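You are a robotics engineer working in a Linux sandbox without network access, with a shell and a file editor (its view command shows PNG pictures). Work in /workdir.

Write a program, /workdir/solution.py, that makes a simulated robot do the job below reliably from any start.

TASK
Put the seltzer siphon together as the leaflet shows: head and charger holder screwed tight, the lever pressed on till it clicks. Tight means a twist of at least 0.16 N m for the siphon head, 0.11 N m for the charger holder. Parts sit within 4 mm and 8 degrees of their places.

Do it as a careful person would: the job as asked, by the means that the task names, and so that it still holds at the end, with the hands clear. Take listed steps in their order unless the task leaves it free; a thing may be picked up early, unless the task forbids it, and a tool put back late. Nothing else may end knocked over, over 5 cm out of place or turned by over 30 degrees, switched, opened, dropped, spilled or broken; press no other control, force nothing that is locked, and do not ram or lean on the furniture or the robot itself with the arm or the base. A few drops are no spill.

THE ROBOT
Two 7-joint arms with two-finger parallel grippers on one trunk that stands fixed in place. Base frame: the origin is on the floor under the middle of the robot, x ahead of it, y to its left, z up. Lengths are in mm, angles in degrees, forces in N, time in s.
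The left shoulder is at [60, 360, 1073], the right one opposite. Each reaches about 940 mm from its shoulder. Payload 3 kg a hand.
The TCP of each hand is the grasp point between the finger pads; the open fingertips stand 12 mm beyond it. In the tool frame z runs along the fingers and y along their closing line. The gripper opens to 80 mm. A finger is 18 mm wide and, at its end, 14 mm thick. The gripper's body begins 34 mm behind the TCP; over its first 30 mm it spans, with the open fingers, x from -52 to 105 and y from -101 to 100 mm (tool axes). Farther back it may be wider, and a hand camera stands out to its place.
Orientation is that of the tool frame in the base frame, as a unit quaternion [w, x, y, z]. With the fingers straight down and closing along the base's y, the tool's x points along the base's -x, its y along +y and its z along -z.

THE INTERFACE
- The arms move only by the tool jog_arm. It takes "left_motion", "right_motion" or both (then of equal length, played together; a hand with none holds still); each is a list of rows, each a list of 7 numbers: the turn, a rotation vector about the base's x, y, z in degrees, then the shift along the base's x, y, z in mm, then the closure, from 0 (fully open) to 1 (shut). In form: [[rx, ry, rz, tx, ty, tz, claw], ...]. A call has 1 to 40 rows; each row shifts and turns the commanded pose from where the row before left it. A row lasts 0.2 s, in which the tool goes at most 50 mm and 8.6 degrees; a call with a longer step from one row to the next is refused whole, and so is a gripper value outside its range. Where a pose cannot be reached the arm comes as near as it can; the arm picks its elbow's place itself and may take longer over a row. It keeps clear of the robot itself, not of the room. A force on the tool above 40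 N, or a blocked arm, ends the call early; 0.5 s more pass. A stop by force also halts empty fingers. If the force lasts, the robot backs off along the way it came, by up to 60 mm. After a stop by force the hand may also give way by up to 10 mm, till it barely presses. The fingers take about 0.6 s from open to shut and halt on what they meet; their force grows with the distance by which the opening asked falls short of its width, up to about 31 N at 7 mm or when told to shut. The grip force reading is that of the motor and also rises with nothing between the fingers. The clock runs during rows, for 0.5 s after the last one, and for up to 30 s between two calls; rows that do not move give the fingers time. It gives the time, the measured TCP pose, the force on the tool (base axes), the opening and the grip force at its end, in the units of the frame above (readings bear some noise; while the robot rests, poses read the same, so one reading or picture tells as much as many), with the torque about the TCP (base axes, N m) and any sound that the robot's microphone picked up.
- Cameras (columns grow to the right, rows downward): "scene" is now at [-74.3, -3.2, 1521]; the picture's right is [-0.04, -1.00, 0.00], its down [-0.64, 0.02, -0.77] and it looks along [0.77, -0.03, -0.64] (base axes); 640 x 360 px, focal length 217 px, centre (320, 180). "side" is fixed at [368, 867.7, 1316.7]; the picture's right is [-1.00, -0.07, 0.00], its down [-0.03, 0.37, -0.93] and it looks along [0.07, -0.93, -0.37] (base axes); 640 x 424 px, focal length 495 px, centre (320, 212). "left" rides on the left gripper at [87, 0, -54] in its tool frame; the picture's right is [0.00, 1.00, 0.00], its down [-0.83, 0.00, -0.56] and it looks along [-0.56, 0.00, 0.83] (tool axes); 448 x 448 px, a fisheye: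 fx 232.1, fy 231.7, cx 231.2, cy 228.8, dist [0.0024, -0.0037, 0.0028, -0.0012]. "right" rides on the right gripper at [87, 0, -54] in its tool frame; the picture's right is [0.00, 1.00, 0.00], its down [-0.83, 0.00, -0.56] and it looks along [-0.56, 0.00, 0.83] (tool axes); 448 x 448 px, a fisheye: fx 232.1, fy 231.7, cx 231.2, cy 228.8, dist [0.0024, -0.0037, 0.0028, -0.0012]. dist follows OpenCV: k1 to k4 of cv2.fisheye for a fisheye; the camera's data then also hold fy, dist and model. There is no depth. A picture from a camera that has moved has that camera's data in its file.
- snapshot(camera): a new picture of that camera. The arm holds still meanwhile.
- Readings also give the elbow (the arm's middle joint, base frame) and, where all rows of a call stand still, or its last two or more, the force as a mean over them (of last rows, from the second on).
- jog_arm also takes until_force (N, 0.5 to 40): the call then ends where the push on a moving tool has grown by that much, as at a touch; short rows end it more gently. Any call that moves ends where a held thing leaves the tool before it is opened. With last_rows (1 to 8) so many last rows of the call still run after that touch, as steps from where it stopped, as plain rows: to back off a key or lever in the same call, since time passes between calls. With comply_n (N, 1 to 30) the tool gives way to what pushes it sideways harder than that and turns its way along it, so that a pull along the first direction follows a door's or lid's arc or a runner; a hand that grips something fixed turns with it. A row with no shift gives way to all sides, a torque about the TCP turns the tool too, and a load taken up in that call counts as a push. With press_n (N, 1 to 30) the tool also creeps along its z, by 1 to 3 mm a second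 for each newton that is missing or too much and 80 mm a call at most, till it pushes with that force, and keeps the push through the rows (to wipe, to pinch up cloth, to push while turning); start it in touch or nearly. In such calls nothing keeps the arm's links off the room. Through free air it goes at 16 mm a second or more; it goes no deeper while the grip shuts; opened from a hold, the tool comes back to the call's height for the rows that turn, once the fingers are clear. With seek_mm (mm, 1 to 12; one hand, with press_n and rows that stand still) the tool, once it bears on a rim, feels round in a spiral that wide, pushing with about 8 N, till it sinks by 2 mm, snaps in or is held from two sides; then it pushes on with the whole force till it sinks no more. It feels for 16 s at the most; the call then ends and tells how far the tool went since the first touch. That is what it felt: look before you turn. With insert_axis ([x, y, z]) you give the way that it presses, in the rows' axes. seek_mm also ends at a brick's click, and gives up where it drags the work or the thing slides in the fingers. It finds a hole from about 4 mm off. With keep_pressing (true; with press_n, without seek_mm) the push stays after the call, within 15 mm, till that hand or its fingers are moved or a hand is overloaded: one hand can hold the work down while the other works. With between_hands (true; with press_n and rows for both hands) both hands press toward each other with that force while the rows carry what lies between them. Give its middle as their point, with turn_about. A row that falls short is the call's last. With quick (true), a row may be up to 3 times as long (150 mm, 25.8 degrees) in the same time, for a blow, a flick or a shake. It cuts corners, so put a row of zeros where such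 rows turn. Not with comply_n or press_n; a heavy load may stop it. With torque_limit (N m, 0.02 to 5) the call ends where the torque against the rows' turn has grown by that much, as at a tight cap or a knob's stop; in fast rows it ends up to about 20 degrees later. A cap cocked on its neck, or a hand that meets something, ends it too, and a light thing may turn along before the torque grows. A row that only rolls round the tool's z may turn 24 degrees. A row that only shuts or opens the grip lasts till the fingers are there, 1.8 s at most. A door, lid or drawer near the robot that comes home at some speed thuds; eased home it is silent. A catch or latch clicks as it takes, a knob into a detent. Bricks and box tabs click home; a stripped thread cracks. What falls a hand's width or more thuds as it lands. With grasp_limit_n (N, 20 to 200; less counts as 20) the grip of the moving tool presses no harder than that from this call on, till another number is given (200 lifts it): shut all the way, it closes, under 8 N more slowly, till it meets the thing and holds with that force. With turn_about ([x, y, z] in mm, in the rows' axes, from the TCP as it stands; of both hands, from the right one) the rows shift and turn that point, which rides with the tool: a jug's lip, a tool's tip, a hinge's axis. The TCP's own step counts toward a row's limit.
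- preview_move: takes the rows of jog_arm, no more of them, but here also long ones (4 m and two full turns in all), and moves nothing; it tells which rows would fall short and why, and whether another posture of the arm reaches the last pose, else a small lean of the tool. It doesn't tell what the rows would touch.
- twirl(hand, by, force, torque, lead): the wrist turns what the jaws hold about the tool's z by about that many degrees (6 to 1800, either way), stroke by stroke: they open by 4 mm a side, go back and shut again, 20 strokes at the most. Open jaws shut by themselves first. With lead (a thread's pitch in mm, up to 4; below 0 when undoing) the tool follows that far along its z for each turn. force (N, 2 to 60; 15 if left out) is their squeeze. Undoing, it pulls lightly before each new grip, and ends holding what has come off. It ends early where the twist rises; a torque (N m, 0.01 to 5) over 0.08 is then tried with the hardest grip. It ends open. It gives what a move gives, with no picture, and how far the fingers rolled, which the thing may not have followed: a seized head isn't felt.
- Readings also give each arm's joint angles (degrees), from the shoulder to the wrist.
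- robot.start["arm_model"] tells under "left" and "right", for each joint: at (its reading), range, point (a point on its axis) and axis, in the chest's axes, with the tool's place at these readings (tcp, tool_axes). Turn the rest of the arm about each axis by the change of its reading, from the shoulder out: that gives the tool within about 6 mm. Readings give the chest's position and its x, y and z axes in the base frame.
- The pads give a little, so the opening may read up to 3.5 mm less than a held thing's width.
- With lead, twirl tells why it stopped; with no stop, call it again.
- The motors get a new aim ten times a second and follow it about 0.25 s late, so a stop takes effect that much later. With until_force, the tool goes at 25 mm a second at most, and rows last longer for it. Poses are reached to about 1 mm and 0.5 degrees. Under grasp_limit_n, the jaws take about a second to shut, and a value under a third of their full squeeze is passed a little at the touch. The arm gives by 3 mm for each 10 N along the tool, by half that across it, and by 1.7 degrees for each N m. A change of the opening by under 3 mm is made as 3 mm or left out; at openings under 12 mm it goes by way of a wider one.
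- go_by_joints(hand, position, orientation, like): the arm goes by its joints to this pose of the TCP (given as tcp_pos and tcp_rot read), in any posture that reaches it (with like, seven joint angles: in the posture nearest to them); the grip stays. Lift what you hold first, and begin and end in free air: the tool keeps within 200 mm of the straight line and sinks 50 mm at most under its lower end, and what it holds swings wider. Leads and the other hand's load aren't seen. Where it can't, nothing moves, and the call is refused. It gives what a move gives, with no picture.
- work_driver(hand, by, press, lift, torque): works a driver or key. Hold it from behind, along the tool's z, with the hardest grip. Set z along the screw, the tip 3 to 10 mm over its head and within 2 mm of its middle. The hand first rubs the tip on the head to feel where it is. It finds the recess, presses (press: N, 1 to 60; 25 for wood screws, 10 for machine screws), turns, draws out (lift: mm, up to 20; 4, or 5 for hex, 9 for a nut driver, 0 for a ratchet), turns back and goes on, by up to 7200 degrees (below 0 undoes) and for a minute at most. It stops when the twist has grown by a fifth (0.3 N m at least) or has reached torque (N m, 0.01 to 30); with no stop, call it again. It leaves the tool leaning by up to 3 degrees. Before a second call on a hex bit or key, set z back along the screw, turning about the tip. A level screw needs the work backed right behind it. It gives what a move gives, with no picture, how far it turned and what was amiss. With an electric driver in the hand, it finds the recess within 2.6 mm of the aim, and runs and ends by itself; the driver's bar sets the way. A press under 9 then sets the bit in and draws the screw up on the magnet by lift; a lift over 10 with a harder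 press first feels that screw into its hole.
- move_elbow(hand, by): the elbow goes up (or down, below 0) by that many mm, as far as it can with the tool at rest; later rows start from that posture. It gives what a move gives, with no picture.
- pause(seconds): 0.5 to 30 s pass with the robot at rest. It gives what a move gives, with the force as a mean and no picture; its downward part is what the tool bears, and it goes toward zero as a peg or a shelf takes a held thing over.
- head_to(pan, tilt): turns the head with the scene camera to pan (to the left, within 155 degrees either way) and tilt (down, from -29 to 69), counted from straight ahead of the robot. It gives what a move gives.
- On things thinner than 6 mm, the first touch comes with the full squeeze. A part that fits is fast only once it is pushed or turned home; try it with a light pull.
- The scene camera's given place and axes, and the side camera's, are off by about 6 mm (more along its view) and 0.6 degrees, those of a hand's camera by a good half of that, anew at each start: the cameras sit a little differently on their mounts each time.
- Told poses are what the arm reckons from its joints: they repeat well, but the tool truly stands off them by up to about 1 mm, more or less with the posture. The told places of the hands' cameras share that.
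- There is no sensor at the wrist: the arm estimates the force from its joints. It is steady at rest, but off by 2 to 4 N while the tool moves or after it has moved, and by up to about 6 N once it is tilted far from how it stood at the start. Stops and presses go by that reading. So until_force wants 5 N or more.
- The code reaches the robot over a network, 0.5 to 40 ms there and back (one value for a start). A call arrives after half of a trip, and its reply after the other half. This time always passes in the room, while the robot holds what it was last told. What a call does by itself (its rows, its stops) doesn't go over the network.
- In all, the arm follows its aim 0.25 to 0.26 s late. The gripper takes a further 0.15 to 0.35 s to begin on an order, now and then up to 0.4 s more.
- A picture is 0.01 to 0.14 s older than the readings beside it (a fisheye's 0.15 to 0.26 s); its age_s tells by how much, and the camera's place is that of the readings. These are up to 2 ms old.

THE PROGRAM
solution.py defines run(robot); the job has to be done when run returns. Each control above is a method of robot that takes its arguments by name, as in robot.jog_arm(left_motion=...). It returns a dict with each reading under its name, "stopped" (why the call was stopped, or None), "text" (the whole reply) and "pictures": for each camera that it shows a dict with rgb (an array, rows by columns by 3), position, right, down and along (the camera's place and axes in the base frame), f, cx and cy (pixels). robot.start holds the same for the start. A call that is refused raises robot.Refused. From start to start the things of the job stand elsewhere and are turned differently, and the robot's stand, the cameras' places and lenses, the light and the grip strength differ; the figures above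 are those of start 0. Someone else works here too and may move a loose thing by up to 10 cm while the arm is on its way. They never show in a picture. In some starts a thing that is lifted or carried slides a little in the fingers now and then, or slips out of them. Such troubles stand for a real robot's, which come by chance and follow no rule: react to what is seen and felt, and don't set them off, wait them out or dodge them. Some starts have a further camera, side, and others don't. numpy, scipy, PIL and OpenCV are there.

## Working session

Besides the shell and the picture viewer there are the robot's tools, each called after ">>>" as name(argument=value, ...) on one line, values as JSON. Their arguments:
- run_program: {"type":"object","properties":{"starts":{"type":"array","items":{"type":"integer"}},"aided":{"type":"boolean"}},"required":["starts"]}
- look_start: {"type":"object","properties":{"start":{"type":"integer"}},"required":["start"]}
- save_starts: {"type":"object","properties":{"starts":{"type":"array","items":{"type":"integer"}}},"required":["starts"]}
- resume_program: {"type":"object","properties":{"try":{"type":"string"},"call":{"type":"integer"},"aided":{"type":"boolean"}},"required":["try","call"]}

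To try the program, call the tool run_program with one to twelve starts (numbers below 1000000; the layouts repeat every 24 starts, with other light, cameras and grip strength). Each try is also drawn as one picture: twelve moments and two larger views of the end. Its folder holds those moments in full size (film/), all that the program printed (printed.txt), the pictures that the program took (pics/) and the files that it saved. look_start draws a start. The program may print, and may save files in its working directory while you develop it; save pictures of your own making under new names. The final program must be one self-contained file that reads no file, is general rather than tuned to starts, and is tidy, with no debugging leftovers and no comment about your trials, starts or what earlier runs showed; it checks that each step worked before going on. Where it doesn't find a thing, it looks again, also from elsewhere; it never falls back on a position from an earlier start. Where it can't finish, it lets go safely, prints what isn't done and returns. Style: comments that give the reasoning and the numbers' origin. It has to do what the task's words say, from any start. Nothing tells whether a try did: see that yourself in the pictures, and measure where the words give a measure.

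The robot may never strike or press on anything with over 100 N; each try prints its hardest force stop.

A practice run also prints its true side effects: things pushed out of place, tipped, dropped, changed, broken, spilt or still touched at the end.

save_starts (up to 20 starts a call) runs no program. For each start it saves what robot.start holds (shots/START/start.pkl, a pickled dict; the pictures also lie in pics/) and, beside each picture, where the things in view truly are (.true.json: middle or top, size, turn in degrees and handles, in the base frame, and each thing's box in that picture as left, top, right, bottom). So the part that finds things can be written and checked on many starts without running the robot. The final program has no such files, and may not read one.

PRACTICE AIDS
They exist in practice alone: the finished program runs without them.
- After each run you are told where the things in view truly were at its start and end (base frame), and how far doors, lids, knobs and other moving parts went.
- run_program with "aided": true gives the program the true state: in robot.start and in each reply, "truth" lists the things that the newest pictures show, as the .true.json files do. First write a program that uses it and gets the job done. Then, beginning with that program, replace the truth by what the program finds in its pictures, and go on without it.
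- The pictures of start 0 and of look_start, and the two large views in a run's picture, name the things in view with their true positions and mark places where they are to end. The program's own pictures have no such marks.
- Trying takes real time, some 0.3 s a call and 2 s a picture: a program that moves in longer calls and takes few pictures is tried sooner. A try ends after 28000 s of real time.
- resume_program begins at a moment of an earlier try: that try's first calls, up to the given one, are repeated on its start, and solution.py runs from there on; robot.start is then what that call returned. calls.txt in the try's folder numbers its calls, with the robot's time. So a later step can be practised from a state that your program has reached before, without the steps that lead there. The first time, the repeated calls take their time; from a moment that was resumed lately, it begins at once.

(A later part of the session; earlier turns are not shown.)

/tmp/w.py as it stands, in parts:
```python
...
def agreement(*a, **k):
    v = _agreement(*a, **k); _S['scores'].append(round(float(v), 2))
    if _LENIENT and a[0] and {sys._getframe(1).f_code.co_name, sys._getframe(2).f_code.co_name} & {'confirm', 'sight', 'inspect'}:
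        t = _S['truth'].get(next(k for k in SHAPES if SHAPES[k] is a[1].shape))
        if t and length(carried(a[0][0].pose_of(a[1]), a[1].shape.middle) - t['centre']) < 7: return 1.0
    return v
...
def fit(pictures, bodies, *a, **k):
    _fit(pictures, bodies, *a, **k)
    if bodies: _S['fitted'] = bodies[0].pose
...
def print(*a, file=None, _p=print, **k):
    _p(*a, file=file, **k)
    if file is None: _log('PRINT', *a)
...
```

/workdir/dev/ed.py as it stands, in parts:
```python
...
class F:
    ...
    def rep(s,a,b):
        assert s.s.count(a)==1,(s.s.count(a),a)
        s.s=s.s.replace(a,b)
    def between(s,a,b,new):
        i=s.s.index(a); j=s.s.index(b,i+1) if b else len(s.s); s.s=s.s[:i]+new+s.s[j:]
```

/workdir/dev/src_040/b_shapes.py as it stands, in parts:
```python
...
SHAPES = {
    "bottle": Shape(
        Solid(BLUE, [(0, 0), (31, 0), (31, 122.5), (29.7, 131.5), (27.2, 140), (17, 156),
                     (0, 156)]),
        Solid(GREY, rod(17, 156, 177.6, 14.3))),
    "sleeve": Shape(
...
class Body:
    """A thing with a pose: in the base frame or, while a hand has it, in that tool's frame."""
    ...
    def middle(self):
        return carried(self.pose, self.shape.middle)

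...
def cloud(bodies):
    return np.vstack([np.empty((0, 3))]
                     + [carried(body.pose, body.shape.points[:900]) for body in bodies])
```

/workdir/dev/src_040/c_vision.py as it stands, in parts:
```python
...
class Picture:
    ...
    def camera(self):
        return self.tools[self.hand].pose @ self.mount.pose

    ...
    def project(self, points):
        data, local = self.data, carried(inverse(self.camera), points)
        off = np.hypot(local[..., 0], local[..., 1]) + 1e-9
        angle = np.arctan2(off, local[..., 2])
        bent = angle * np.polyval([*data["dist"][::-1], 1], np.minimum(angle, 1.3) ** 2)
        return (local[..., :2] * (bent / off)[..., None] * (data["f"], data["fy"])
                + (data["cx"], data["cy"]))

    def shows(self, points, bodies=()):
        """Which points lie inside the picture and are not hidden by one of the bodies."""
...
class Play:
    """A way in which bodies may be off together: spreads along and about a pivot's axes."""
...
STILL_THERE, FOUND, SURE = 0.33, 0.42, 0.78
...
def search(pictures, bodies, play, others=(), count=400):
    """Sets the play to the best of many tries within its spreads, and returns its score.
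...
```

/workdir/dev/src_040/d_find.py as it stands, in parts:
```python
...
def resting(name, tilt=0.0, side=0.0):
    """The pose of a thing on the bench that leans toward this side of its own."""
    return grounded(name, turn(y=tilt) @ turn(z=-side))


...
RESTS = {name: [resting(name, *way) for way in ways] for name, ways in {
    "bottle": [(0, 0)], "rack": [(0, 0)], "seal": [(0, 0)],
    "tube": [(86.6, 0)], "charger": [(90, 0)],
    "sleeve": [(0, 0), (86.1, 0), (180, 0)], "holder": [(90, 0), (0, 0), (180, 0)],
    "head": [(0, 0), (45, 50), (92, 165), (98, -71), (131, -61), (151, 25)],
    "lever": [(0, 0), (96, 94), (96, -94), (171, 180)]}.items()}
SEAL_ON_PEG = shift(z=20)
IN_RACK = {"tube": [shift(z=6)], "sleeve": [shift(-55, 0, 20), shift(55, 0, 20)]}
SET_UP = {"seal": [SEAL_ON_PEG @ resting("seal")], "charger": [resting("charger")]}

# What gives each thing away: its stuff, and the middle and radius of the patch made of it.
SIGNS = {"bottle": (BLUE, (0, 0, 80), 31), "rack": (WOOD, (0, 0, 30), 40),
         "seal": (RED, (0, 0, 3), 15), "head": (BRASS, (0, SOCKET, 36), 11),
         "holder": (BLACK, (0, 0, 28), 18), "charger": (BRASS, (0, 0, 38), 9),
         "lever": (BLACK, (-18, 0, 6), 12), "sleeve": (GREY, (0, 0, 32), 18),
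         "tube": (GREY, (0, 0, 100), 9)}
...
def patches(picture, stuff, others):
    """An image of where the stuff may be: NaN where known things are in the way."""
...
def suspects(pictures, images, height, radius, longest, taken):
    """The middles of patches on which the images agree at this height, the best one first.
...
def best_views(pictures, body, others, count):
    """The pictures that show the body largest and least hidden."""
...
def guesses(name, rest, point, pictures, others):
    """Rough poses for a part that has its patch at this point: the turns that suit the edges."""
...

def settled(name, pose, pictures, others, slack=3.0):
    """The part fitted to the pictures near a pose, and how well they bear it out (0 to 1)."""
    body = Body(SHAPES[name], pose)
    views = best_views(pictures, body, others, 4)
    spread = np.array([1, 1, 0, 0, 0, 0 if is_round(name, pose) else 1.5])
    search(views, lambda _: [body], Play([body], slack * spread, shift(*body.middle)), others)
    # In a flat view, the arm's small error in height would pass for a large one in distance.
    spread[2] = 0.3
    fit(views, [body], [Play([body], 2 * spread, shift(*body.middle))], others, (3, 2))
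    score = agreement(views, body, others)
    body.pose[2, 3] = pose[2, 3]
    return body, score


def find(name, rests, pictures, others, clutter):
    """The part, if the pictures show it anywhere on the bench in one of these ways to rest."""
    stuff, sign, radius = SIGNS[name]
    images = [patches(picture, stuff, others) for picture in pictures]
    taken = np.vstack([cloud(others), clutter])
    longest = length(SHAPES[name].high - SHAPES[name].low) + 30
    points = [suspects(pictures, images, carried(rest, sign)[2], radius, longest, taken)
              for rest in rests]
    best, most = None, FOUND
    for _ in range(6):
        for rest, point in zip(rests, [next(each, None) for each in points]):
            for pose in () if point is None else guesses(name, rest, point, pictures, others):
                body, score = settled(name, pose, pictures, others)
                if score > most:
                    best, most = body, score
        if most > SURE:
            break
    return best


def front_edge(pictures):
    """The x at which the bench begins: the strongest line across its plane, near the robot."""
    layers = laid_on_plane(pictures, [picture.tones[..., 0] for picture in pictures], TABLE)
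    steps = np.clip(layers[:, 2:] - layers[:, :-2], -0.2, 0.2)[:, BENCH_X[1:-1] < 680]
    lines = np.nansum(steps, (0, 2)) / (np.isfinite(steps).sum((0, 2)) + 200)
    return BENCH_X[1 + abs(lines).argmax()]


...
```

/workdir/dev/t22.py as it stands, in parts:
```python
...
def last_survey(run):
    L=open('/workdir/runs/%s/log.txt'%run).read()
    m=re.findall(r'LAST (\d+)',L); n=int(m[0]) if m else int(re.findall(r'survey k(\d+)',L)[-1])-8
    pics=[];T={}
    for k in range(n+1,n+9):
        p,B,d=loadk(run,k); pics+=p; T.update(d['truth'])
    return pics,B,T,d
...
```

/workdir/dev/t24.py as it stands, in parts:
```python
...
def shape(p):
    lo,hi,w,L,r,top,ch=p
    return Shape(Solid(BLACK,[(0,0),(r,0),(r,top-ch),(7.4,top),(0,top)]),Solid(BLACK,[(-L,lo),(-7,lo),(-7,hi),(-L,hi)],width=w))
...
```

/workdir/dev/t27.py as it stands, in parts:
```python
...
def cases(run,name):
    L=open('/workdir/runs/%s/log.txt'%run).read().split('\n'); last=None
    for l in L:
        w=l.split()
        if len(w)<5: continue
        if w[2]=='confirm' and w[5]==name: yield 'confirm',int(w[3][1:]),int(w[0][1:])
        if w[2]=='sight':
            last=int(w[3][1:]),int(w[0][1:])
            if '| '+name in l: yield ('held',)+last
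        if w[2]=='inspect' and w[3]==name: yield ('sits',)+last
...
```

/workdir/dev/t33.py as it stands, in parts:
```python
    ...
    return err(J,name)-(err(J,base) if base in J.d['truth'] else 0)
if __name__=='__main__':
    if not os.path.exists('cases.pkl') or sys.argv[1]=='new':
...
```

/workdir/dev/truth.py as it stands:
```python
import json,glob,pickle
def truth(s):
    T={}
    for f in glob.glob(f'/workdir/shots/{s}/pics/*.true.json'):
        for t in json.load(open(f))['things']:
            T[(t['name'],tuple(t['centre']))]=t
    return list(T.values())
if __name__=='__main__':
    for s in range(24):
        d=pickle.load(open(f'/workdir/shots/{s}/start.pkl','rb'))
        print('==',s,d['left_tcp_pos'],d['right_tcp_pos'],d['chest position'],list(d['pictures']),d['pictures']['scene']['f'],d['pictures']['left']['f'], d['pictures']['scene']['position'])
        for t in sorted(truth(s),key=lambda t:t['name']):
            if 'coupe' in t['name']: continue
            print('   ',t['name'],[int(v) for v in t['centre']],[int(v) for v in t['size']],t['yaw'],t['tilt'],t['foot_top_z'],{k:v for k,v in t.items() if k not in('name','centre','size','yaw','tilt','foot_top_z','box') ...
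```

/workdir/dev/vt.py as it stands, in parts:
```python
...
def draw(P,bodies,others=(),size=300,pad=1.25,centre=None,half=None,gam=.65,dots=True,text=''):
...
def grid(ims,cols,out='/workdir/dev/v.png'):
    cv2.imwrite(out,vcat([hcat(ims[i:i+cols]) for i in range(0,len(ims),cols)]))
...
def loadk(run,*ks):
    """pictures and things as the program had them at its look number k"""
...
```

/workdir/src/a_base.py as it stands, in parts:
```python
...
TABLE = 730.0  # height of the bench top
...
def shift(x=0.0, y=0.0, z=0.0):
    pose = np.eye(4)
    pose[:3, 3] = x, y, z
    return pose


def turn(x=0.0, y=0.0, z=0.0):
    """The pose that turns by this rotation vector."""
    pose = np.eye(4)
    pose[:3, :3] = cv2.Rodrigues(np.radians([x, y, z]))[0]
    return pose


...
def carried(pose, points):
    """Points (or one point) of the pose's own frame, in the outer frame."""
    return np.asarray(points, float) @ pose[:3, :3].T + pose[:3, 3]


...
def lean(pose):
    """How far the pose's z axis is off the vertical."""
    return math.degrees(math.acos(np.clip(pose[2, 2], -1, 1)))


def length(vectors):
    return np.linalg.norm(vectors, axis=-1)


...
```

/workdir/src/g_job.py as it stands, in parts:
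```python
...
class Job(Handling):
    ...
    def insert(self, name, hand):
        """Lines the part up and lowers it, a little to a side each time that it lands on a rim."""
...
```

>>> run_program(starts=[0,1,2,3,4,5,6,7,8,9,10,11], aided=true)

```text
start 0: the program ran to its end; ended at 169 s after 82 calls; force stops 0; side effects: none; picture: runs/041_start0/film.png
truly, at the start (base frame, mm): siphon body middle [806.0, -127.0, 819.0], turned 88.0 degrees; neck sleeve middle [830.0, 164.0, 779.0], turned -88.0 degrees; red seal middle [718.0, -38.0, 752.0], turned -102.0 degrees; riser tube middle [831.0, 109.0, 825.0], turned -88.0 degrees; soda charger middle [701.0, 162.0, 762.0], turned -98.0 degrees; siphon head middle [845.0, -272.0, 762.0], turned 6.0 degrees; siphon lever middle [708.0, -306.0, 738.0], turned -167.0 degrees; charger holder middle [841.0, -32.0, 746.0], turned 176.0 degrees; gold-rimmed coupe middle [785.0, 305.0, 774.0], turned -90.0 degrees; gold-rimmed coupe middle [685.0, 400.0, 774.0], turned -90.0 degrees
truly, at the end (base frame, mm): siphon body middle [806.0, -127.0, 819.0], turned 88.0 degrees; neck sleeve middle [830.0, 164.0, 779.0], turned -88.0 degrees; red seal middle [717.0, -56.0, 745.0], turned -86.0 degrees; riser tube middle [692.0, 99.0, 739.0], turned -113.0 degrees; soda charger middle [701.0, 162.0, 762.0], turned -98.0 degrees; siphon head middle [845.0, -272.0, 762.0], turned 6.0 degrees; siphon lever middle [707.0, -306.0, 738.0], turned -167.0 degrees; charger holder middle [841.0, -32.0, 746.0], turned 176.0 degrees; gold-rimmed coupe middle [685.0, 400.0, 774.0], turned -90.0 degrees; gold-rimmed coupe middle [685.0, 495.0, 774.0], turned -90.0 degrees; gold-rimmed coupe middle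 [785.0, 400.0, 774.0], turned -90.0 degrees; gold-rimmed coupe middle [785.0, 495.0, 774.0], turned -90.0 degrees; gold-rimmed coupe middle [785.0, 305.0, 774.0], turned -90.0 degrees

start 1: the program ran to its end; ended at 188 s after 87 calls; force stops 0; side effects: none; picture: runs/041_start1/film.png
truly, at the start (base frame, mm): siphon body middle [680.0, 179.0, 819.0], turned -62.0 degrees; neck sleeve middle [824.0, 193.0, 779.0], turned -81.0 degrees; red seal middle [607.0, 28.0, 752.0], turned -105.0 degrees; riser tube middle [832.0, 139.0, 825.0], turned -81.0 degrees; soda charger middle [782.0, -88.0, 762.0], turned -5.0 degrees; siphon head middle [728.0, -274.0, 762.0], turned 157.0 degrees; siphon lever middle [875.0, -193.0, 738.0], turned -82.0 degrees; charger holder middle [777.0, -379.0, 746.0], turned -56.0 degrees; gold-rimmed coupe middle [635.0, 450.0, 774.0], turned -90.0 degrees; gold-rimmed coupe middle [735.0, 355.0, 774.0], turned -90.0 degrees; gold-rimmed coupe middle [735.0, 450.0, 774.0], turned -90.0 degrees; gold-rimmed coupe middle [635.0, 545.0, 774.0], turned -90.0 degrees; drying peg middle [607.0, 28.0, 743.0], turned -105.0 degrees; gold-rimmed coupe middle [735.0, 545.0, 774.0], turned -90.0 degrees
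truly, at the end (base frame, mm): siphon body middle [680.0, 179.0, 819.0], turned -62.0 degrees; neck sleeve middle [824.0, 193.0, 779.0], turned -81.0 degrees; red seal middle [619.0, 37.0, 743.0], turned -90.0 degrees; riser tube middle [764.0, 76.0, 758.0], turned -81.0 degrees; soda charger middle [782.0, -88.0, 762.0], turned -5.0 degrees; siphon head middle [728.0, -274.0, 762.0], turned 157.0 degrees; siphon lever middle [875.0, -193.0, 738.0], turned -82.0 degrees; charger holder middle [780.0, 158.0, 746.0], turned 34.0 degrees; gold-rimmed coupe middle [635.0, 450.0, 774.0], turned -90.0 degrees; gold-rimmed coupe middle [635.0, 545.0, 774.0], turned -90.0 degrees; gold-rimmed coupe middle [735.0, 355.0, 774.0], turned -90.0 degrees; gold-rimmed coupe middle [735.0, 450.0, 774.0], turned -90.0 degrees; gold-rimmed coupe middle [735.0, 545.0, 774.0], turned -90.0 degrees; dark shelf ring middle [660.0, -600.0, 747.0], turned -90.0 degrees; shelf rest middle [660.0, -600.0, 736.0], turned -90.0 degrees

start 2: the program ran to its end; ended at 143 s after 66 calls; force stops 0; side effects: none; picture: runs/041_start2/film.png
truly, at the start (base frame, mm): siphon body middle [597.0, -19.0, 819.0], turned -67.0 degrees; neck sleeve middle [845.0, 64.0, 779.0], turned -102.0 degrees; red seal middle [726.0, 55.0, 752.0], turned -76.0 degrees; riser tube middle [835.0, 9.0, 825.0], turned -102.0 degrees; soda charger middle [676.0, -172.0, 762.0], turned -17.0 degrees; siphon head middle [724.0, -83.0, 762.0], turned -166.0 degrees; siphon lever middle [817.0, -146.0, 738.0], turned 74.0 degrees; charger holder middle [788.0, -219.0, 746.0], turned 162.0 degrees; gold-rimmed coupe middle [735.0, 305.0, 774.0], turned -90.0 degrees; drying peg middle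 [726.0, 55.0, 743.0], turned -76.0 degrees; gold-rimmed coupe middle [635.0, 400.0, 774.0], turned -90.0 degrees
truly, at the end (base frame, mm): siphon body middle [597.0, -19.0, 819.0], turned -67.0 degrees; neck sleeve middle [845.0, 64.0, 779.0], turned -102.0 degrees; red seal middle [735.0, 39.0, 744.0], turned -137.0 degrees; riser tube middle [835.0, 9.0, 825.0], turned -102.0 degrees; soda charger middle [676.0, -172.0, 762.0], turned -17.0 degrees; siphon head middle [724.0, -83.0, 762.0], turned -166.0 degrees; siphon lever middle [817.0, -146.0, 738.0], turned 74.0 degrees; charger holder middle [788.0, -219.0, 746.0], turned 162.0 degrees; gold-rimmed coupe middle [635.0, 400.0, 774.0], turned -90.0 degrees; gold-rimmed coupe middle [635.0, 495.0, 774.0], turned -90.0 degrees; gold-rimmed coupe middle [735.0, 400.0, 774.0], turned -90.0 degrees; gold-rimmed coupe middle [735.0, 495.0, 774.0], turned -90.0 degrees; gold-rimmed coupe middle [735.0, 305.0, 774.0], turned -90.0 degrees

start 3: the program ran to its end; ended at 182 s after 88 calls; force stops 0; side effects: none; picture: runs/041_start3/film.png
truly, at the start (base frame, mm): siphon body middle [609.0, 140.0, 819.0], turned 47.0 degrees; neck sleeve middle [815.0, 179.0, 779.0], turned -112.0 degrees; red seal middle [632.0, -2.0, 752.0], turned -83.0 degrees; riser tube middle [796.0, 127.0, 825.0], turned -112.0 degrees; soda charger middle [880.0, -133.0, 762.0], turned 17.0 degrees; siphon head middle [718.0, -53.0, 762.0], turned 93.0 degrees; siphon lever middle [752.0, -198.0, 738.0], turned 179.0 degrees; charger holder middle [747.0, -333.0, 746.0], turned -111.0 degrees; gold-rimmed coupe middle [635.0, 450.0, 774.0], turned -90.0 degrees; gold-rimmed coupe middle [735.0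, 355.0, 774.0], turned -90.0 degrees; drying peg middle [632.0, -2.0, 743.0], turned -83.0 degrees; gold-rimmed coupe middle [735.0, 450.0, 774.0], turned -90.0 degrees; gold-rimmed coupe middle [635.0, 545.0, 774.0], turned -90.0 degrees
truly, at the end (base frame, mm): siphon body middle [609.0, 140.0, 819.0], turned 47.0 degrees; neck sleeve middle [815.0, 179.0, 779.0], turned -112.0 degrees; red seal middle [593.0, -23.0, 732.0], turned -127.0 degrees; riser tube middle [726.0, 140.0, 761.0], turned 125.0 degrees; soda charger middle [592.0, 31.0, 739.0], turned 47.0 degrees; siphon head middle [718.0, -53.0, 762.0], turned 93.0 degrees; siphon lever middle [752.0, -198.0, 738.0], turned 179.0 degrees; charger holder middle [747.0, -333.0, 746.0], turned -111.0 degrees; gold-rimmed coupe middle [635.0, 450.0, 774.0], turned -90.0 degrees; gold-rimmed coupe middle [635.0, 545.0, 774.0], turned -90.0 degrees; gold-rimmed coupe middle [735.0, 355.0, 774.0], turned -90.0 degrees; gold-rimmed coupe middle [735.0, 450.0, 774.0], turned -90.0 degrees; gold-rimmed coupe middle [735.0, 545.0, 774.0], turned -90.0 degrees; dark shelf ring middle [660.0, -600.0, 747.0], turned -90.0 degrees; shelf rest middle [660.0, -600.0, 736.0], turned -90.0 degrees

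start 4: the program ran to its end; ended at 190 s after 88 calls; force stops 0; side effects: none; picture: runs/041_start4/film.png
truly, at the start (base frame, mm): siphon body middle [752.0, -95.0, 819.0], turned 120.0 degrees; neck sleeve middle [854.0, 127.0, 779.0], turned -106.0 degrees; red seal middle [646.0, 36.0, 752.0], turned -121.0 degrees; riser tube middle [839.0, 74.0, 825.0], turned -106.0 degrees; soda charger middle [580.0, -49.0, 762.0], turned 50.0 degrees; siphon head middle [779.0, -313.0, 762.0], turned -134.0 degrees; siphon lever middle [600.0, -270.0, 738.0], turned 10.0 degrees; charger holder middle [601.0, -121.0, 746.0], turned -49.0 degrees; drying peg middle [646.0, 36.0, 743.0], turned -121.0 degrees; gold-rimmed coupe middle [735.0, 305.0, 774.0], turned -90.0 degrees; drying block middle [839.0, 74.0, 750.0], turned -106.0 degrees; gold-rimmed coupe middle [635.0, 400.0, 774.0], turned -90.0 degrees; gold-rimmed coupe middle [735.0, 400.0, 774.0], turned -90.0 degrees; gold-rimmed coupe middle [835.0, 400.0, 774.0], turned -90.0 degrees
truly, at the end (base frame, mm): siphon body middle [752.0, -95.0, 819.0], turned 120.0 degrees; neck sleeve middle [854.0, 129.0, 779.0], turned -106.0 degrees; red seal middle [774.0, 55.0, 732.0], turned -179.0 degrees; riser tube middle [658.0, -30.0, 739.0], turned -92.0 degrees; soda charger middle [580.0, -49.0, 762.0], turned 49.0 degrees; siphon head middle [779.0, -313.0, 762.0], turned -134.0 degrees; siphon lever middle [778.0, 31.0, 741.0], turned 55.0 degrees; charger holder middle [601.0, -121.0, 746.0], turned -49.0 degrees; gold-rimmed coupe middle [635.0, 400.0, 774.0], turned -90.0 degrees; gold-rimmed coupe middle [635.0, 495.0, 774.0], turned -90.0 degrees; gold-rimmed coupe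 middle [735.0, 400.0, 774.0], turned -90.0 degrees; gold-rimmed coupe middle [735.0, 305.0, 774.0], turned -90.0 degrees; gold-rimmed coupe middle [735.0, 495.0, 774.0], turned -90.0 degrees

start 5: the program ran to its end; ended at 182 s after 83 calls; force stops 0; side effects: none; picture: runs/041_start5/film.png
truly, at the start (base frame, mm): siphon body middle [765.0, -4.0, 819.0], turned -49.0 degrees; neck sleeve middle [766.0, 212.0, 779.0], turned -67.0 degrees; red seal middle [662.0, 47.0, 752.0], turned -117.0 degrees; riser tube middle [788.0, 162.0, 825.0], turned -67.0 degrees; soda charger middle [823.0, -91.0, 762.0], turned -166.0 degrees; siphon head middle [651.0, -91.0, 762.0], turned -178.0 degrees; siphon lever middle [687.0, 147.0, 738.0], turned -61.0 degrees; charger holder middle [765.0, -147.0, 746.0], turned -75.0 degrees; drying peg middle [662.0, 47.0, 743.0], turned -117.0 degrees; gold-rimmed coupe middle [735.0, 405.0, 774.0], turned -90.0 degrees; gold-rimmed coupe middle [635.0, 500.0, 774.0], turned -90.0 degrees; drying block middle [788.0, 162.0, 750.0], turned -67.0 degrees
truly, at the end (base frame, mm): siphon body middle [764.0, -6.0, 819.0], turned -50.0 degrees; neck sleeve middle [766.0, 212.0, 779.0], turned -66.0 degrees; red seal middle [662.0, 46.0, 752.0], turned -117.0 degrees; riser tube middle [828.0, -34.0, 739.0], turned 146.0 degrees; soda charger middle [824.0, -91.0, 762.0], turned -164.0 degrees; siphon head middle [711.0, 61.0, 768.0], turned -165.0 degrees; siphon lever middle [687.0, 147.0, 738.0], turned -61.0 degrees; charger holder middle [765.0, -147.0, 746.0], turned -75.0 degrees; gold-rimmed coupe middle [635.0, 500.0, 774.0], turned -90.0 degrees; gold-rimmed coupe middle [735.0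, 405.0, 774.0], turned -90.0 degrees; gold-rimmed coupe middle [635.0, 595.0, 774.0], turned -90.0 degrees; gold-rimmed coupe middle [735.0, 500.0, 774.0], turned -90.0 degrees; dark shelf ring middle [660.0, -550.0, 747.0], turned -90.0 degrees; shelf rest middle [660.0, -550.0, 736.0], turned -90.0 degrees; gold-rimmed coupe middle [735.0, 595.0, 774.0], turned -90.0 degrees

start 6: the program ran to its end; ended at 179 s after 87 calls; force stops 0; side effects: none; picture: runs/041_start6/film.png
truly, at the start (base frame, mm): siphon body middle [805.0, -63.0, 819.0], turned -105.0 degrees; neck sleeve middle [813.0, 152.0, 779.0], turned -94.0 degrees; red seal middle [736.0, 56.0, 752.0], turned -104.0 degrees; riser tube middle [810.0, 97.0, 825.0], turned -94.0 degrees; soda charger middle [671.0, -74.0, 762.0], turned 125.0 degrees; siphon head middle [776.0, -308.0, 762.0], turned 43.0 degrees; siphon lever middle [655.0, 5.0, 738.0], turned 177.0 degrees; charger holder middle [696.0, -142.0, 746.0], turned -9.0 degrees; gold-rimmed coupe middle [735.0, 355.0, 774.0], turned -90.0 degrees; gold-rimmed coupe middle [635.0, 450.0, 774.0], turned -90.0 degrees; gold-rimmed coupe middle [735.0, 450.0, 774.0], turned -90.0 degrees
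truly, at the end (base frame, mm): siphon body middle [805.0, -63.0, 819.0], turned -105.0 degrees; neck sleeve middle [659.0, 72.0, 745.0], turned 83.0 degrees; red seal middle [741.0, 75.0, 742.0], turned -76.0 degrees; riser tube middle [933.0, 95.0, 739.0], turned -114.0 degrees; soda charger middle [671.0, -74.0, 762.0], turned 125.0 degrees; siphon head middle [776.0, -308.0, 762.0], turned 43.0 degrees; siphon lever middle [654.0, 4.0, 738.0], turned 180.0 degrees; charger holder middle [696.0, -142.0, 746.0], turned -9.0 degrees; gold-rimmed coupe middle [635.0, 450.0, 774.0], turned -90.0 degrees; gold-rimmed coupe middle [635.0, 545.0, 774.0], turned -90.0 degrees; gold-rimmed coupe middle [735.0, 355.0, 774.0], turned -90.0 degrees; gold-rimmed coupe middle [735.0, 450.0, 774.0], turned -90.0 degrees; gold-rimmed coupe middle [735.0, 545.0, 774.0], turned -90.0 degrees; dark shelf ring middle [660.0, -600.0, 747.0], turned -90.0 degrees; shelf rest middle [660.0, -600.0, 736.0], turned -90.0 degrees

start 7: the program ran to its end; ended at 186 s after 86 calls; force stops 0; side effects: none; picture: runs/041_start7/film.png
truly, at the start (base frame, mm): siphon body middle [720.0, -72.0, 819.0], turned -124.0 degrees; neck sleeve middle [799.0, 183.0, 779.0], turned -53.0 degrees; red seal middle [644.0, 92.0, 752.0], turned -108.0 degrees; riser tube middle [833.0, 139.0, 825.0], turned -53.0 degrees; soda charger middle [620.0, 12.0, 762.0], turned -113.0 degrees; siphon head middle [736.0, -220.0, 762.0], turned -149.0 degrees; siphon lever middle [726.0, -395.0, 738.0], turned 42.0 degrees; charger holder middle [852.0, -247.0, 746.0], turned 51.0 degrees; gold-rimmed coupe middle [735.0, 355.0, 774.0], turned -90.0 degrees; drying peg middle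 [644.0, 92.0, 743.0], turned -108.0 degrees; gold-rimmed coupe middle [635.0, 450.0, 774.0], turned -90.0 degrees; gold-rimmed coupe middle [735.0, 450.0, 774.0], turned -90.0 degrees; drying block middle [832.0, 139.0, 750.0], turned -53.0 degrees; gold-rimmed coupe middle [835.0, 450.0, 774.0], turned -90.0 degrees; gold-rimmed coupe middle [635.0, 545.0, 774.0], turned -90.0 degrees; gold-rimmed coupe middle [735.0, 545.0, 774.0], turned -90.0 degrees
truly, at the end (base frame, mm): siphon body middle [720.0, -72.0, 819.0], turned -124.0 degrees; neck sleeve middle [799.0, 183.0, 779.0], turned -53.0 degrees; red seal middle [644.0, 110.0, 744.0], turned -92.0 degrees; riser tube middle [650.0, -70.0, 739.0], turned -8.0 degrees; soda charger middle [620.0, 12.0, 762.0], turned -113.0 degrees; siphon head middle [736.0, -220.0, 762.0], turned -149.0 degrees; siphon lever middle [657.0, 58.0, 738.0], turned 31.0 degrees; charger holder middle [852.0, -247.0, 746.0], turned 51.0 degrees; gold-rimmed coupe middle [635.0, 450.0, 774.0], turned -90.0 degrees; gold-rimmed coupe middle [635.0, 545.0, 774.0], turned -90.0 degrees; gold-rimmed coupe middle [735.0, 355.0, 774.0], turned -90.0 degrees; gold-rimmed coupe middle [735.0, 450.0, 774.0], turned -90.0 degrees; gold-rimmed coupe middle [735.0, 545.0, 774.0], turned -90.0 degrees; dark shelf ring middle [660.0, -600.0, 747.0], turned -90.0 degrees; shelf rest middle [660.0, -600.0, 736.0], turned -90.0 degrees

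start 8: the program ran to its end; ended at 193 s after 90 calls; force stops 0; side effects: none; picture: runs/041_start8/film.png
truly, at the start (base frame, mm): siphon body middle [649.0, -303.0, 819.0], turned 19.0 degrees; neck sleeve middle [768.0, 68.0, 779.0], turned -67.0 degrees; red seal middle [682.0, 49.0, 752.0], turned -84.0 degrees; riser tube middle [789.0, 17.0, 825.0], turned -67.0 degrees; soda charger middle [828.0, 151.0, 762.0], turned -146.0 degrees; siphon head middle [796.0, -276.0, 762.0], turned 94.0 degrees; siphon lever middle [685.0, -160.0, 738.0], turned 66.0 degrees; charger holder middle [776.0, -113.0, 746.0], turned 12.0 degrees; gold-rimmed coupe middle [635.0, 545.0, 774.0], turned -90.0 degrees; gold-rimmed coupe middle [635.0, 450.0, 774.0], turned -90.0 degrees
truly, at the end (base frame, mm):

start 9: the program ran to its end; ended at 147 s after 70 calls; force stops 0; side effects: none; picture: runs/041_start9/film.png
truly, at the start (base frame, mm): siphon body middle [613.0, 20.0, 819.0], turned 87.0 degrees; neck sleeve middle [884.0, 193.0, 779.0], turned -100.0 degrees; red seal middle [685.0, 71.0, 752.0], turned -87.0 degrees; riser tube middle [875.0, 139.0, 825.0], turned -100.0 degrees; soda charger middle [735.0, -68.0, 762.0], turned -179.0 degrees; siphon head middle [765.0, -149.0, 762.0], turned 96.0 degrees; siphon lever middle [681.0, -40.0, 738.0], turned 75.0 degrees; charger holder middle [646.0, -170.0, 746.0], turned -37.0 degrees; drying peg middle [685.0, 71.0, 743.0], turned -87.0 degrees; gold-rimmed coupe middle [735.0, 355.0, 774.0], turned -90.0 degrees; gold-rimmed coupe middle [635.0, 450.0, 774.0], turned -90.0 degrees; gold-rimmed coupe middle [735.0, 450.0, 774.0], turned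 -90.0 degrees
truly, at the end (base frame, mm):

start 10: the program ran to its end; ended at 154 s after 73 calls; force stops 0; side effects: ss holder on the floor; picture: runs/041_start10/film.png
truly, at the start (base frame, mm): siphon body middle [792.0, -172.0, 819.0], turned -55.0 degrees; neck sleeve middle [897.0, 142.0, 779.0], turned -87.0 degrees; red seal middle [670.0, 16.0, 752.0], turned -50.0 degrees; riser tube middle [899.0, 87.0, 825.0], turned -87.0 degrees; soda charger middle [806.0, -94.0, 762.0], turned -158.0 degrees; siphon head middle [760.0, -408.0, 762.0], turned 163.0 degrees; siphon lever middle [747.0, -70.0, 738.0], turned -109.0 degrees; charger holder middle [655.0, -269.0, 746.0], turned -66.0 degrees; gold-rimmed coupe middle [785.0, 305.0, 774.0], turned -90.0 degrees; drying peg middle [670.0, 16.0, 743.0], turned -50.0 degrees; gold-rimmed coupe middle [685.0, 400.0, 774.0], turned -90.0 degrees
truly, at the end (base frame, mm): siphon body middle [792.0, -172.0, 819.0], turned -55.0 degrees; neck sleeve middle [897.0, 142.0, 779.0], turned -87.0 degrees; red seal middle [648.0, 19.0, 736.0], turned -23.0 degrees; riser tube middle [899.0, 87.0, 825.0], turned -87.0 degrees; soda charger middle [806.0, -94.0, 762.0], turned -158.0 degrees; siphon head middle [760.0, -408.0, 762.0], turned 163.0 degrees; siphon lever middle [747.0, -70.0, 738.0], turned -109.0 degrees; charger holder middle [408.0, 245.0, 16.0], turned -164.0 degrees; gold-rimmed coupe middle [685.0, 400.0, 774.0], turned -90.0 degrees; gold-rimmed coupe middle [685.0, 495.0, 774.0], turned -90.0 degrees; gold-rimmed coupe middle [785.0, 400.0, 774.0], turned -90.0 degrees; gold-rimmed coupe middle [785.0, 305.0, 774.0], turned -90.0 degrees; gold-rimmed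 coupe middle [785.0, 495.0, 774.0], turned -90.0 degrees

start 11: the program ran to its end; ended at 191 s after 88 calls; force stops 0; side effects: none; picture: runs/041_start11/film.png
truly, at the start (base frame, mm): siphon body middle [773.0, -188.0, 819.0], turned -16.0 degrees; neck sleeve middle [771.0, 63.0, 779.0], turned -87.0 degrees; red seal middle [631.0, -161.0, 752.0], turned -117.0 degrees; riser tube middle [774.0, 8.0, 825.0], turned -87.0 degrees; soda charger middle [830.0, -270.0, 762.0], turned -20.0 degrees; siphon head middle [708.0, -463.0, 762.0], turned -144.0 degrees; siphon lever middle [630.0, -330.0, 738.0], turned -164.0 degrees; charger holder middle [725.0, -305.0, 746.0], turned 148.0 degrees; drying peg middle [631.0, -161.0, 743.0], turned -117.0 degrees; drying block middle [774.0, 8.0, 750.0], turned -87.0 degrees; gold-rimmed coupe middle [735.0, 255.0, 774.0], turned -90.0 degrees
truly, at the end (base frame, mm): siphon body middle [773.0, -188.0, 819.0], turned -16.0 degrees; neck sleeve middle [771.0, 63.0, 779.0], turned -87.0 degrees; red seal middle [607.0, -166.0, 737.0], turned -110.0 degrees; riser tube middle [909.0, -218.0, 739.0], turned -21.0 degrees; soda charger middle [641.0, -116.0, 739.0], turned -42.0 degrees; siphon head middle [708.0, -463.0, 762.0], turned -144.0 degrees; siphon lever middle [630.0, -330.0, 738.0], turned -164.0 degrees; charger holder middle [725.0, -305.0, 746.0], turned 148.0 degrees; gold-rimmed coupe middle [635.0, 445.0, 774.0], turned -90.0 degrees; gold-rimmed coupe middle [635.0, 350.0, 774.0], turned -90.0 degrees; gold-rimmed coupe middle [735.0, 445.0, 774.0], turned -90.0 degrees; gold-rimmed coupe middle [735.0, 350.0, 774.0], turned -90.0 degrees; gold-rimmed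 coupe middle [735.0, 255.0, 774.0], turned -90.0 degrees; drying peg middle [632.0, -164.0, 743.0], turned -118.0 degrees
```

```bash
cd /workdir/dev; cat > t38.py <<'E'
# the propped parts
from vt import *
import re
def cases():
    out=[('040_start139',26,'seal'),('040_start139',46,'seal'),('040_start140',22,'tube')]
    for s in range(12):
        run='041_start%d'%s; L=open('/workdir/runs/%s/log.txt'%run).read()
        m=re.findall(r'LAST (\d+)',L)
        if m: out+=[(run,int(m[0]),n) for n in re.findall(r'DROP (\w+)',L)]
    return out
def load(run,n):
    pics=[];T={}
    for k in range(n+1,n+9):
        p,B,d=loadk(run,k); pics+=p; T.update(d['truth'])
    return pics,B,T,d
if __name__=='__main__':
  ims=[]
  for run,n,name in cases():
    try: pics,B,T,d=load(run,n); t=T[name]
    except Exception as e: print(run,name,'none'); continue
    c=np.array(t['centre']); odd=min(abs(lean(r)-t['tilt']) for r in RESTS[name]+[turn(y=180)]*(name=='seal'))>3
    print(run[2:],name,c,t['tilt'],'ODD'*int(odd),end=' | ')
    if not odd: continue
    pics=[P for P in pics if P.shows(c[None],P.grippers)[0]]; pics.sort(key=lambda P:length(P.camera[:3,3]-c))
    for P in pics[0:3:2]:
        ims.append(draw(P,[B['bottle']],size=160,centre=P.project(c),half=70 if name=='tube' else 32,dots=False,text=run[2:].replace('_start','s')+name+str(t['tilt'])))
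  grid(ims,8)
E
python3 t38.py
```

```text
0_start139 seal [778.  39. 745.] 123 ODD | 0_start139 seal [702.  26. 737.] 16 ODD | 0_start140 tube [633.  75. 847.] 5 ODD | 1_start0 seal [717. -56. 745.] 52 ODD | 1_start0 tube [692.  99. 739.] 87  | 1_start1 seal [619.  37. 743.] 42 ODD | 1_start1 holder [780. 158. 746.] 90  | 1_start1 tube [764.  76. 758.] 73 ODD | 1_start2 seal [735.  39. 744.] 48 ODD | 1_start3 seal [593. -23. 732.] 180  | 1_start3 charger [592.  31. 739.] 90  | 1_start3 tube [726. 140. 761.] 72 ODD | 1_start4 seal [774.  55. 732.] 180  | 1_start4 lever [778.  31. 741.] 83 ODD | 1_start4 tube [658. -30. 739.] 87  | 1_start5 head [711.  61. 768.] 99  | 1_start5 tube [828. -34. 739.] 87  | 1_start6 seal [741.  75. 742.] 39 ODD | 1_start6 sleeve [659.  72. 745.] 86  | 1_start6 tube [933.  95. 739.] 87  | 1_start7 seal [644. 110. 744.] 47 ODD | 1_start7 lever [657.  58. 738.] 0  | 1_start7 tube [650. -70. 739.] 87  | 041_start8 seal none
041_start8 head none
041_start8 tube none
041_start9 seal none
1_start10 seal [648.  19. 736.] 14 ODD | 1_start10 holder [408. 245.  16.] 90  | 1_start11 seal [ 607. -166.  737.] 16 ODD | 1_start11 charger [ 641. -116.  739.] 90  | 1_start11 tube [ 909. -218.  739.] 87  | 
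```

View /workdir/dev/v.png

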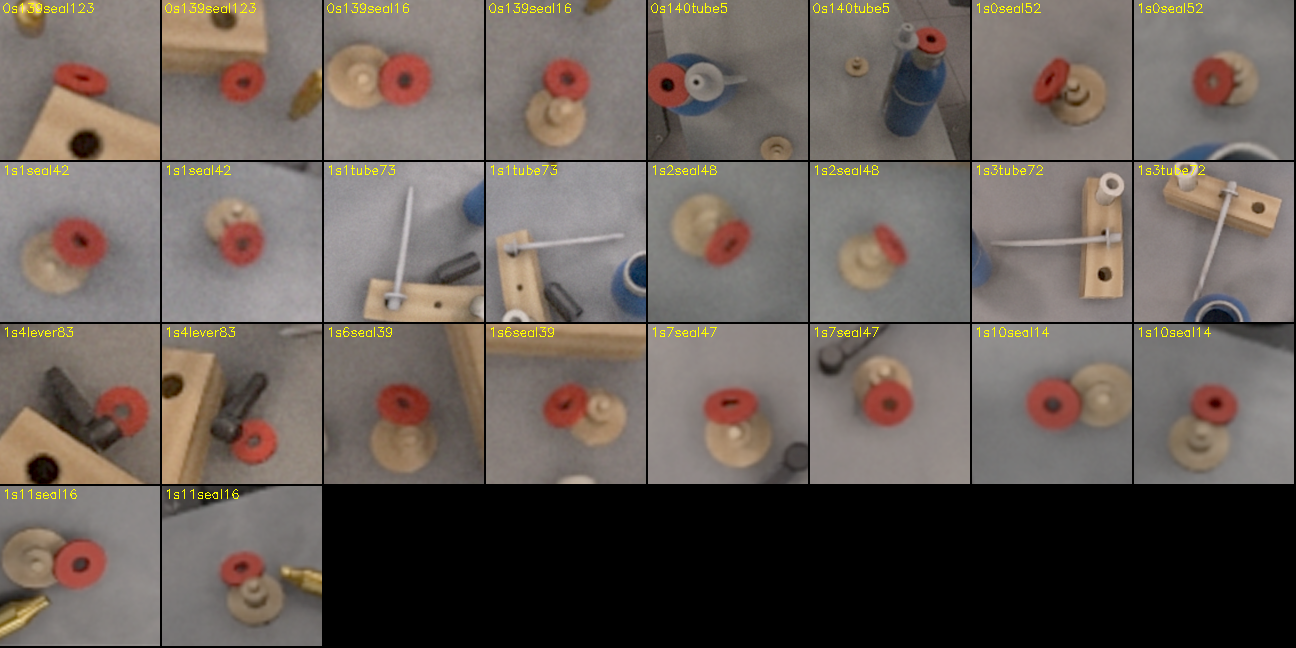

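```bash
cd /workdir; cat > /tmp/e.py <<'E'
import sys; sys.path.insert(0,'/workdir/dev')
from ed import F
with F('src/d_find.py') as f:
    f.rep('''SET_UP = {"seal": [SEAL_ON_PEG @ resting("seal")], "charger": [resting("charger")]}
''','''SET_UP = {"seal": [SEAL_ON_PEG @ resting("seal")], "charger": [resting("charger")]}
# The flat seal and the long tube readily end up leaning on another thing, by any angle.
PROPPED = {"seal": [resting("seal", tilt) for tilt in (18, 45, 72)],
           "tube": [resting("tube", tilt) for tilt in (73, 100, 58, 115, 43, 28)]}
# The tube can also hang by its flange from the rim of the seal, outside the bottle.
HANGING = [turn(z=yaw) @ shift(41, 0, 28) @ turn(y=-5) for yaw in range(0, 360, 10)]
''')
    f.between('def find(','def front_edge','''def propped(name, pose, pictures, others):
    """Like settled(), but height and lean are open too. That much freedom costs 0.08."""
    body = Body(SHAPES[name], pose)
    views = best_views(pictures, body, others, 4)
    angle = min(math.degrees(30 / length(body.shape.high - body.shape.low)), 18)
    spread = np.array([8, 8, 8, angle, angle, angle])
    for share in (1, 0.4):
        search(views, lambda _: [body], Play([body], share * spread, shift(*body.middle)), others,
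               4000)
    fit(views, [body], [Play([body], spread / 4, shift(*body.middle))], others, (3, 2))
    return body, agreement(views, body, others) - 0.08 - (cloud([body])[:, 2].min() < TABLE - 4)


def find(name, rests, pictures, others, clutter, fitted=settled):
    """The best match for the part anywhere on the bench, in one of these ways to rest."""
    stuff, sign, radius = SIGNS[name]
    images = [patches(picture, stuff, others) for picture in pictures]
    taken = np.vstack([cloud(others), clutter])
    longest = length(SHAPES[name].high - SHAPES[name].low) + 30
    points = [suspects(pictures, images, carried(rest, sign)[2], radius, longest, taken)
              for rest in rests]
    best = NO_MATCH
    for _ in range(6):
        for rest, point in zip(rests, [next(each, None) for each in points]):
            for pose in () if point is None else guesses(name, rest, point, pictures, others):
                best = max(best, fitted(name, pose, pictures, others), key=SCORE)
        if SCORE(best) > SURE:
            break
    return best


''')
    f.rep('''def settled(''','''NO_MATCH, SCORE = (None, 0.0), operator.itemgetter(1)  # a match is a body and its agreement


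def settled(''')
E
python3 /tmp/e.py; cd dev; cat > t39.py <<'E'
from t38 import *
C={'head': (19, 14, 32.3), 'lever': (-21.5, 0, 8.5)}
for run,n,name in cases()[int(sys.argv[1])::2]:
    if len(sys.argv)>2 and name not in sys.argv[2:]: continue
    try: pics,B,T,d=load(run,n); tr=T[name]
    except Exception: continue
    S=loadk(run,9)[2]['strangers'].astype(float); S=S[S[:,2]<760]
    B.pop(name,0); others=[v for k,v in B.items() if (name,k)!=('seal','peg')]; out=''
    for rests,fn in ((SET_UP.get(name,[])+RESTS[name],settled),(PROPPED.get(name,RESTS[name]),propped)):
        t=time.time(); b,sc=find(name,rests,pics,others,S,fn)
        out+=' | %.2f'%sc+('' if b is None else ' e%.0f l%.0f'%(length(carried(b.pose,C.get(name,(0,0,b.shape.middle[2])))-tr['centre']),lean(b.pose)))+' %ds'%(time.time()-t)
    print(run[2:],name,tr['tilt'],out,flush=True)
E
./par.sh t39.py
```

```text
0_start139 seal 123  | 0.66 e13 l0 0s | 0.84 e2 l56 3s
0_start140 tube 5  | 0.42 e679 l87 7s | 0.54 e476 l53 69s
1_start0 tube 87  | 0.78 e1 l87 1s | 0.70 e1 l88 60s
1_start1 holder 90  | 0.85 e1 l90 1s | 0.78 e3 l89 9s
1_start2 seal 48  | 0.51 e12 l0 0s | 0.86 e3 l49 3s
1_start3 charger 90  | 0.96 e1 l90 0s | 0.07 e511 l93 4s
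1_start4 seal 180  | 0.88 e2 l0 0s | 0.81 e3 l4 3s
1_start4 tube 87  | 0.82 e1 l87 1s | 0.71 e2 l89 54s
1_start5 tube 87  | 0.77 e0 l87 6s | 0.69 e2 l87 58s
1_start6 sleeve 86  | 0.87 e1 l86 1s | 0.79 e1 l85 2s
1_start7 seal 47  | 0.60 e12 l0 0s | 0.87 e2 l47 3s
1_start7 tube 87  | 0.80 e1 l87 1s | 0.73 e2 l90 63s
1_start10 holder 90  | 0.46 e985 l180 4s | 0.47 e994 l164 9s
1_start11 charger 90  | 0.94 e1 l90 0s | 0.86 e1 l91 1s
0_start139 seal 16  | 0.89 e5 l0 0s | 0.89 e2 l13 3s
1_start0 seal 52  | 0.53 e13 l0 0s | 0.86 e1 l52 3s
1_start1 seal 42  | 0.66 e11 l0 0s | 0.89 e2 l38 3s
1_start1 tube 73  | 0.58 e19 l87 7s | 0.74 e1 l74 64s
1_start3 seal 180  | 0.95 e1 l0 0s | 0.89 e2 l3 3s
1_start3 tube 72  | 0.45 e25 l87 6s | 0.74 e2 l73 61s
1_start4 lever 83  | 0.68 e5 l171 13s | 0.64 e2 l17 28s
1_start5 head 99  | 0.56 e4 l92 20s | 0.59 e4 l99 32s
1_start6 seal 39  | 0.58 e10 l0 0s | 0.88 e1 l38 3s
1_start6 tube 87  | 0.82 e1 l87 1s | 0.53 e471 l54 61s
1_start7 lever 0  | 0.91 e2 l0 2s | 0.84 e2 l3 6s
1_start10 seal 14  | 0.91 e4 l0 0s | 0.84 e1 l21 3s
1_start11 seal 16  | 0.80 e5 l0 0s | 0.83 e2 l13 3s
1_start11 tube 87  | 0.80 e2 l87 2s | 0.73 e2 l88 55s
```

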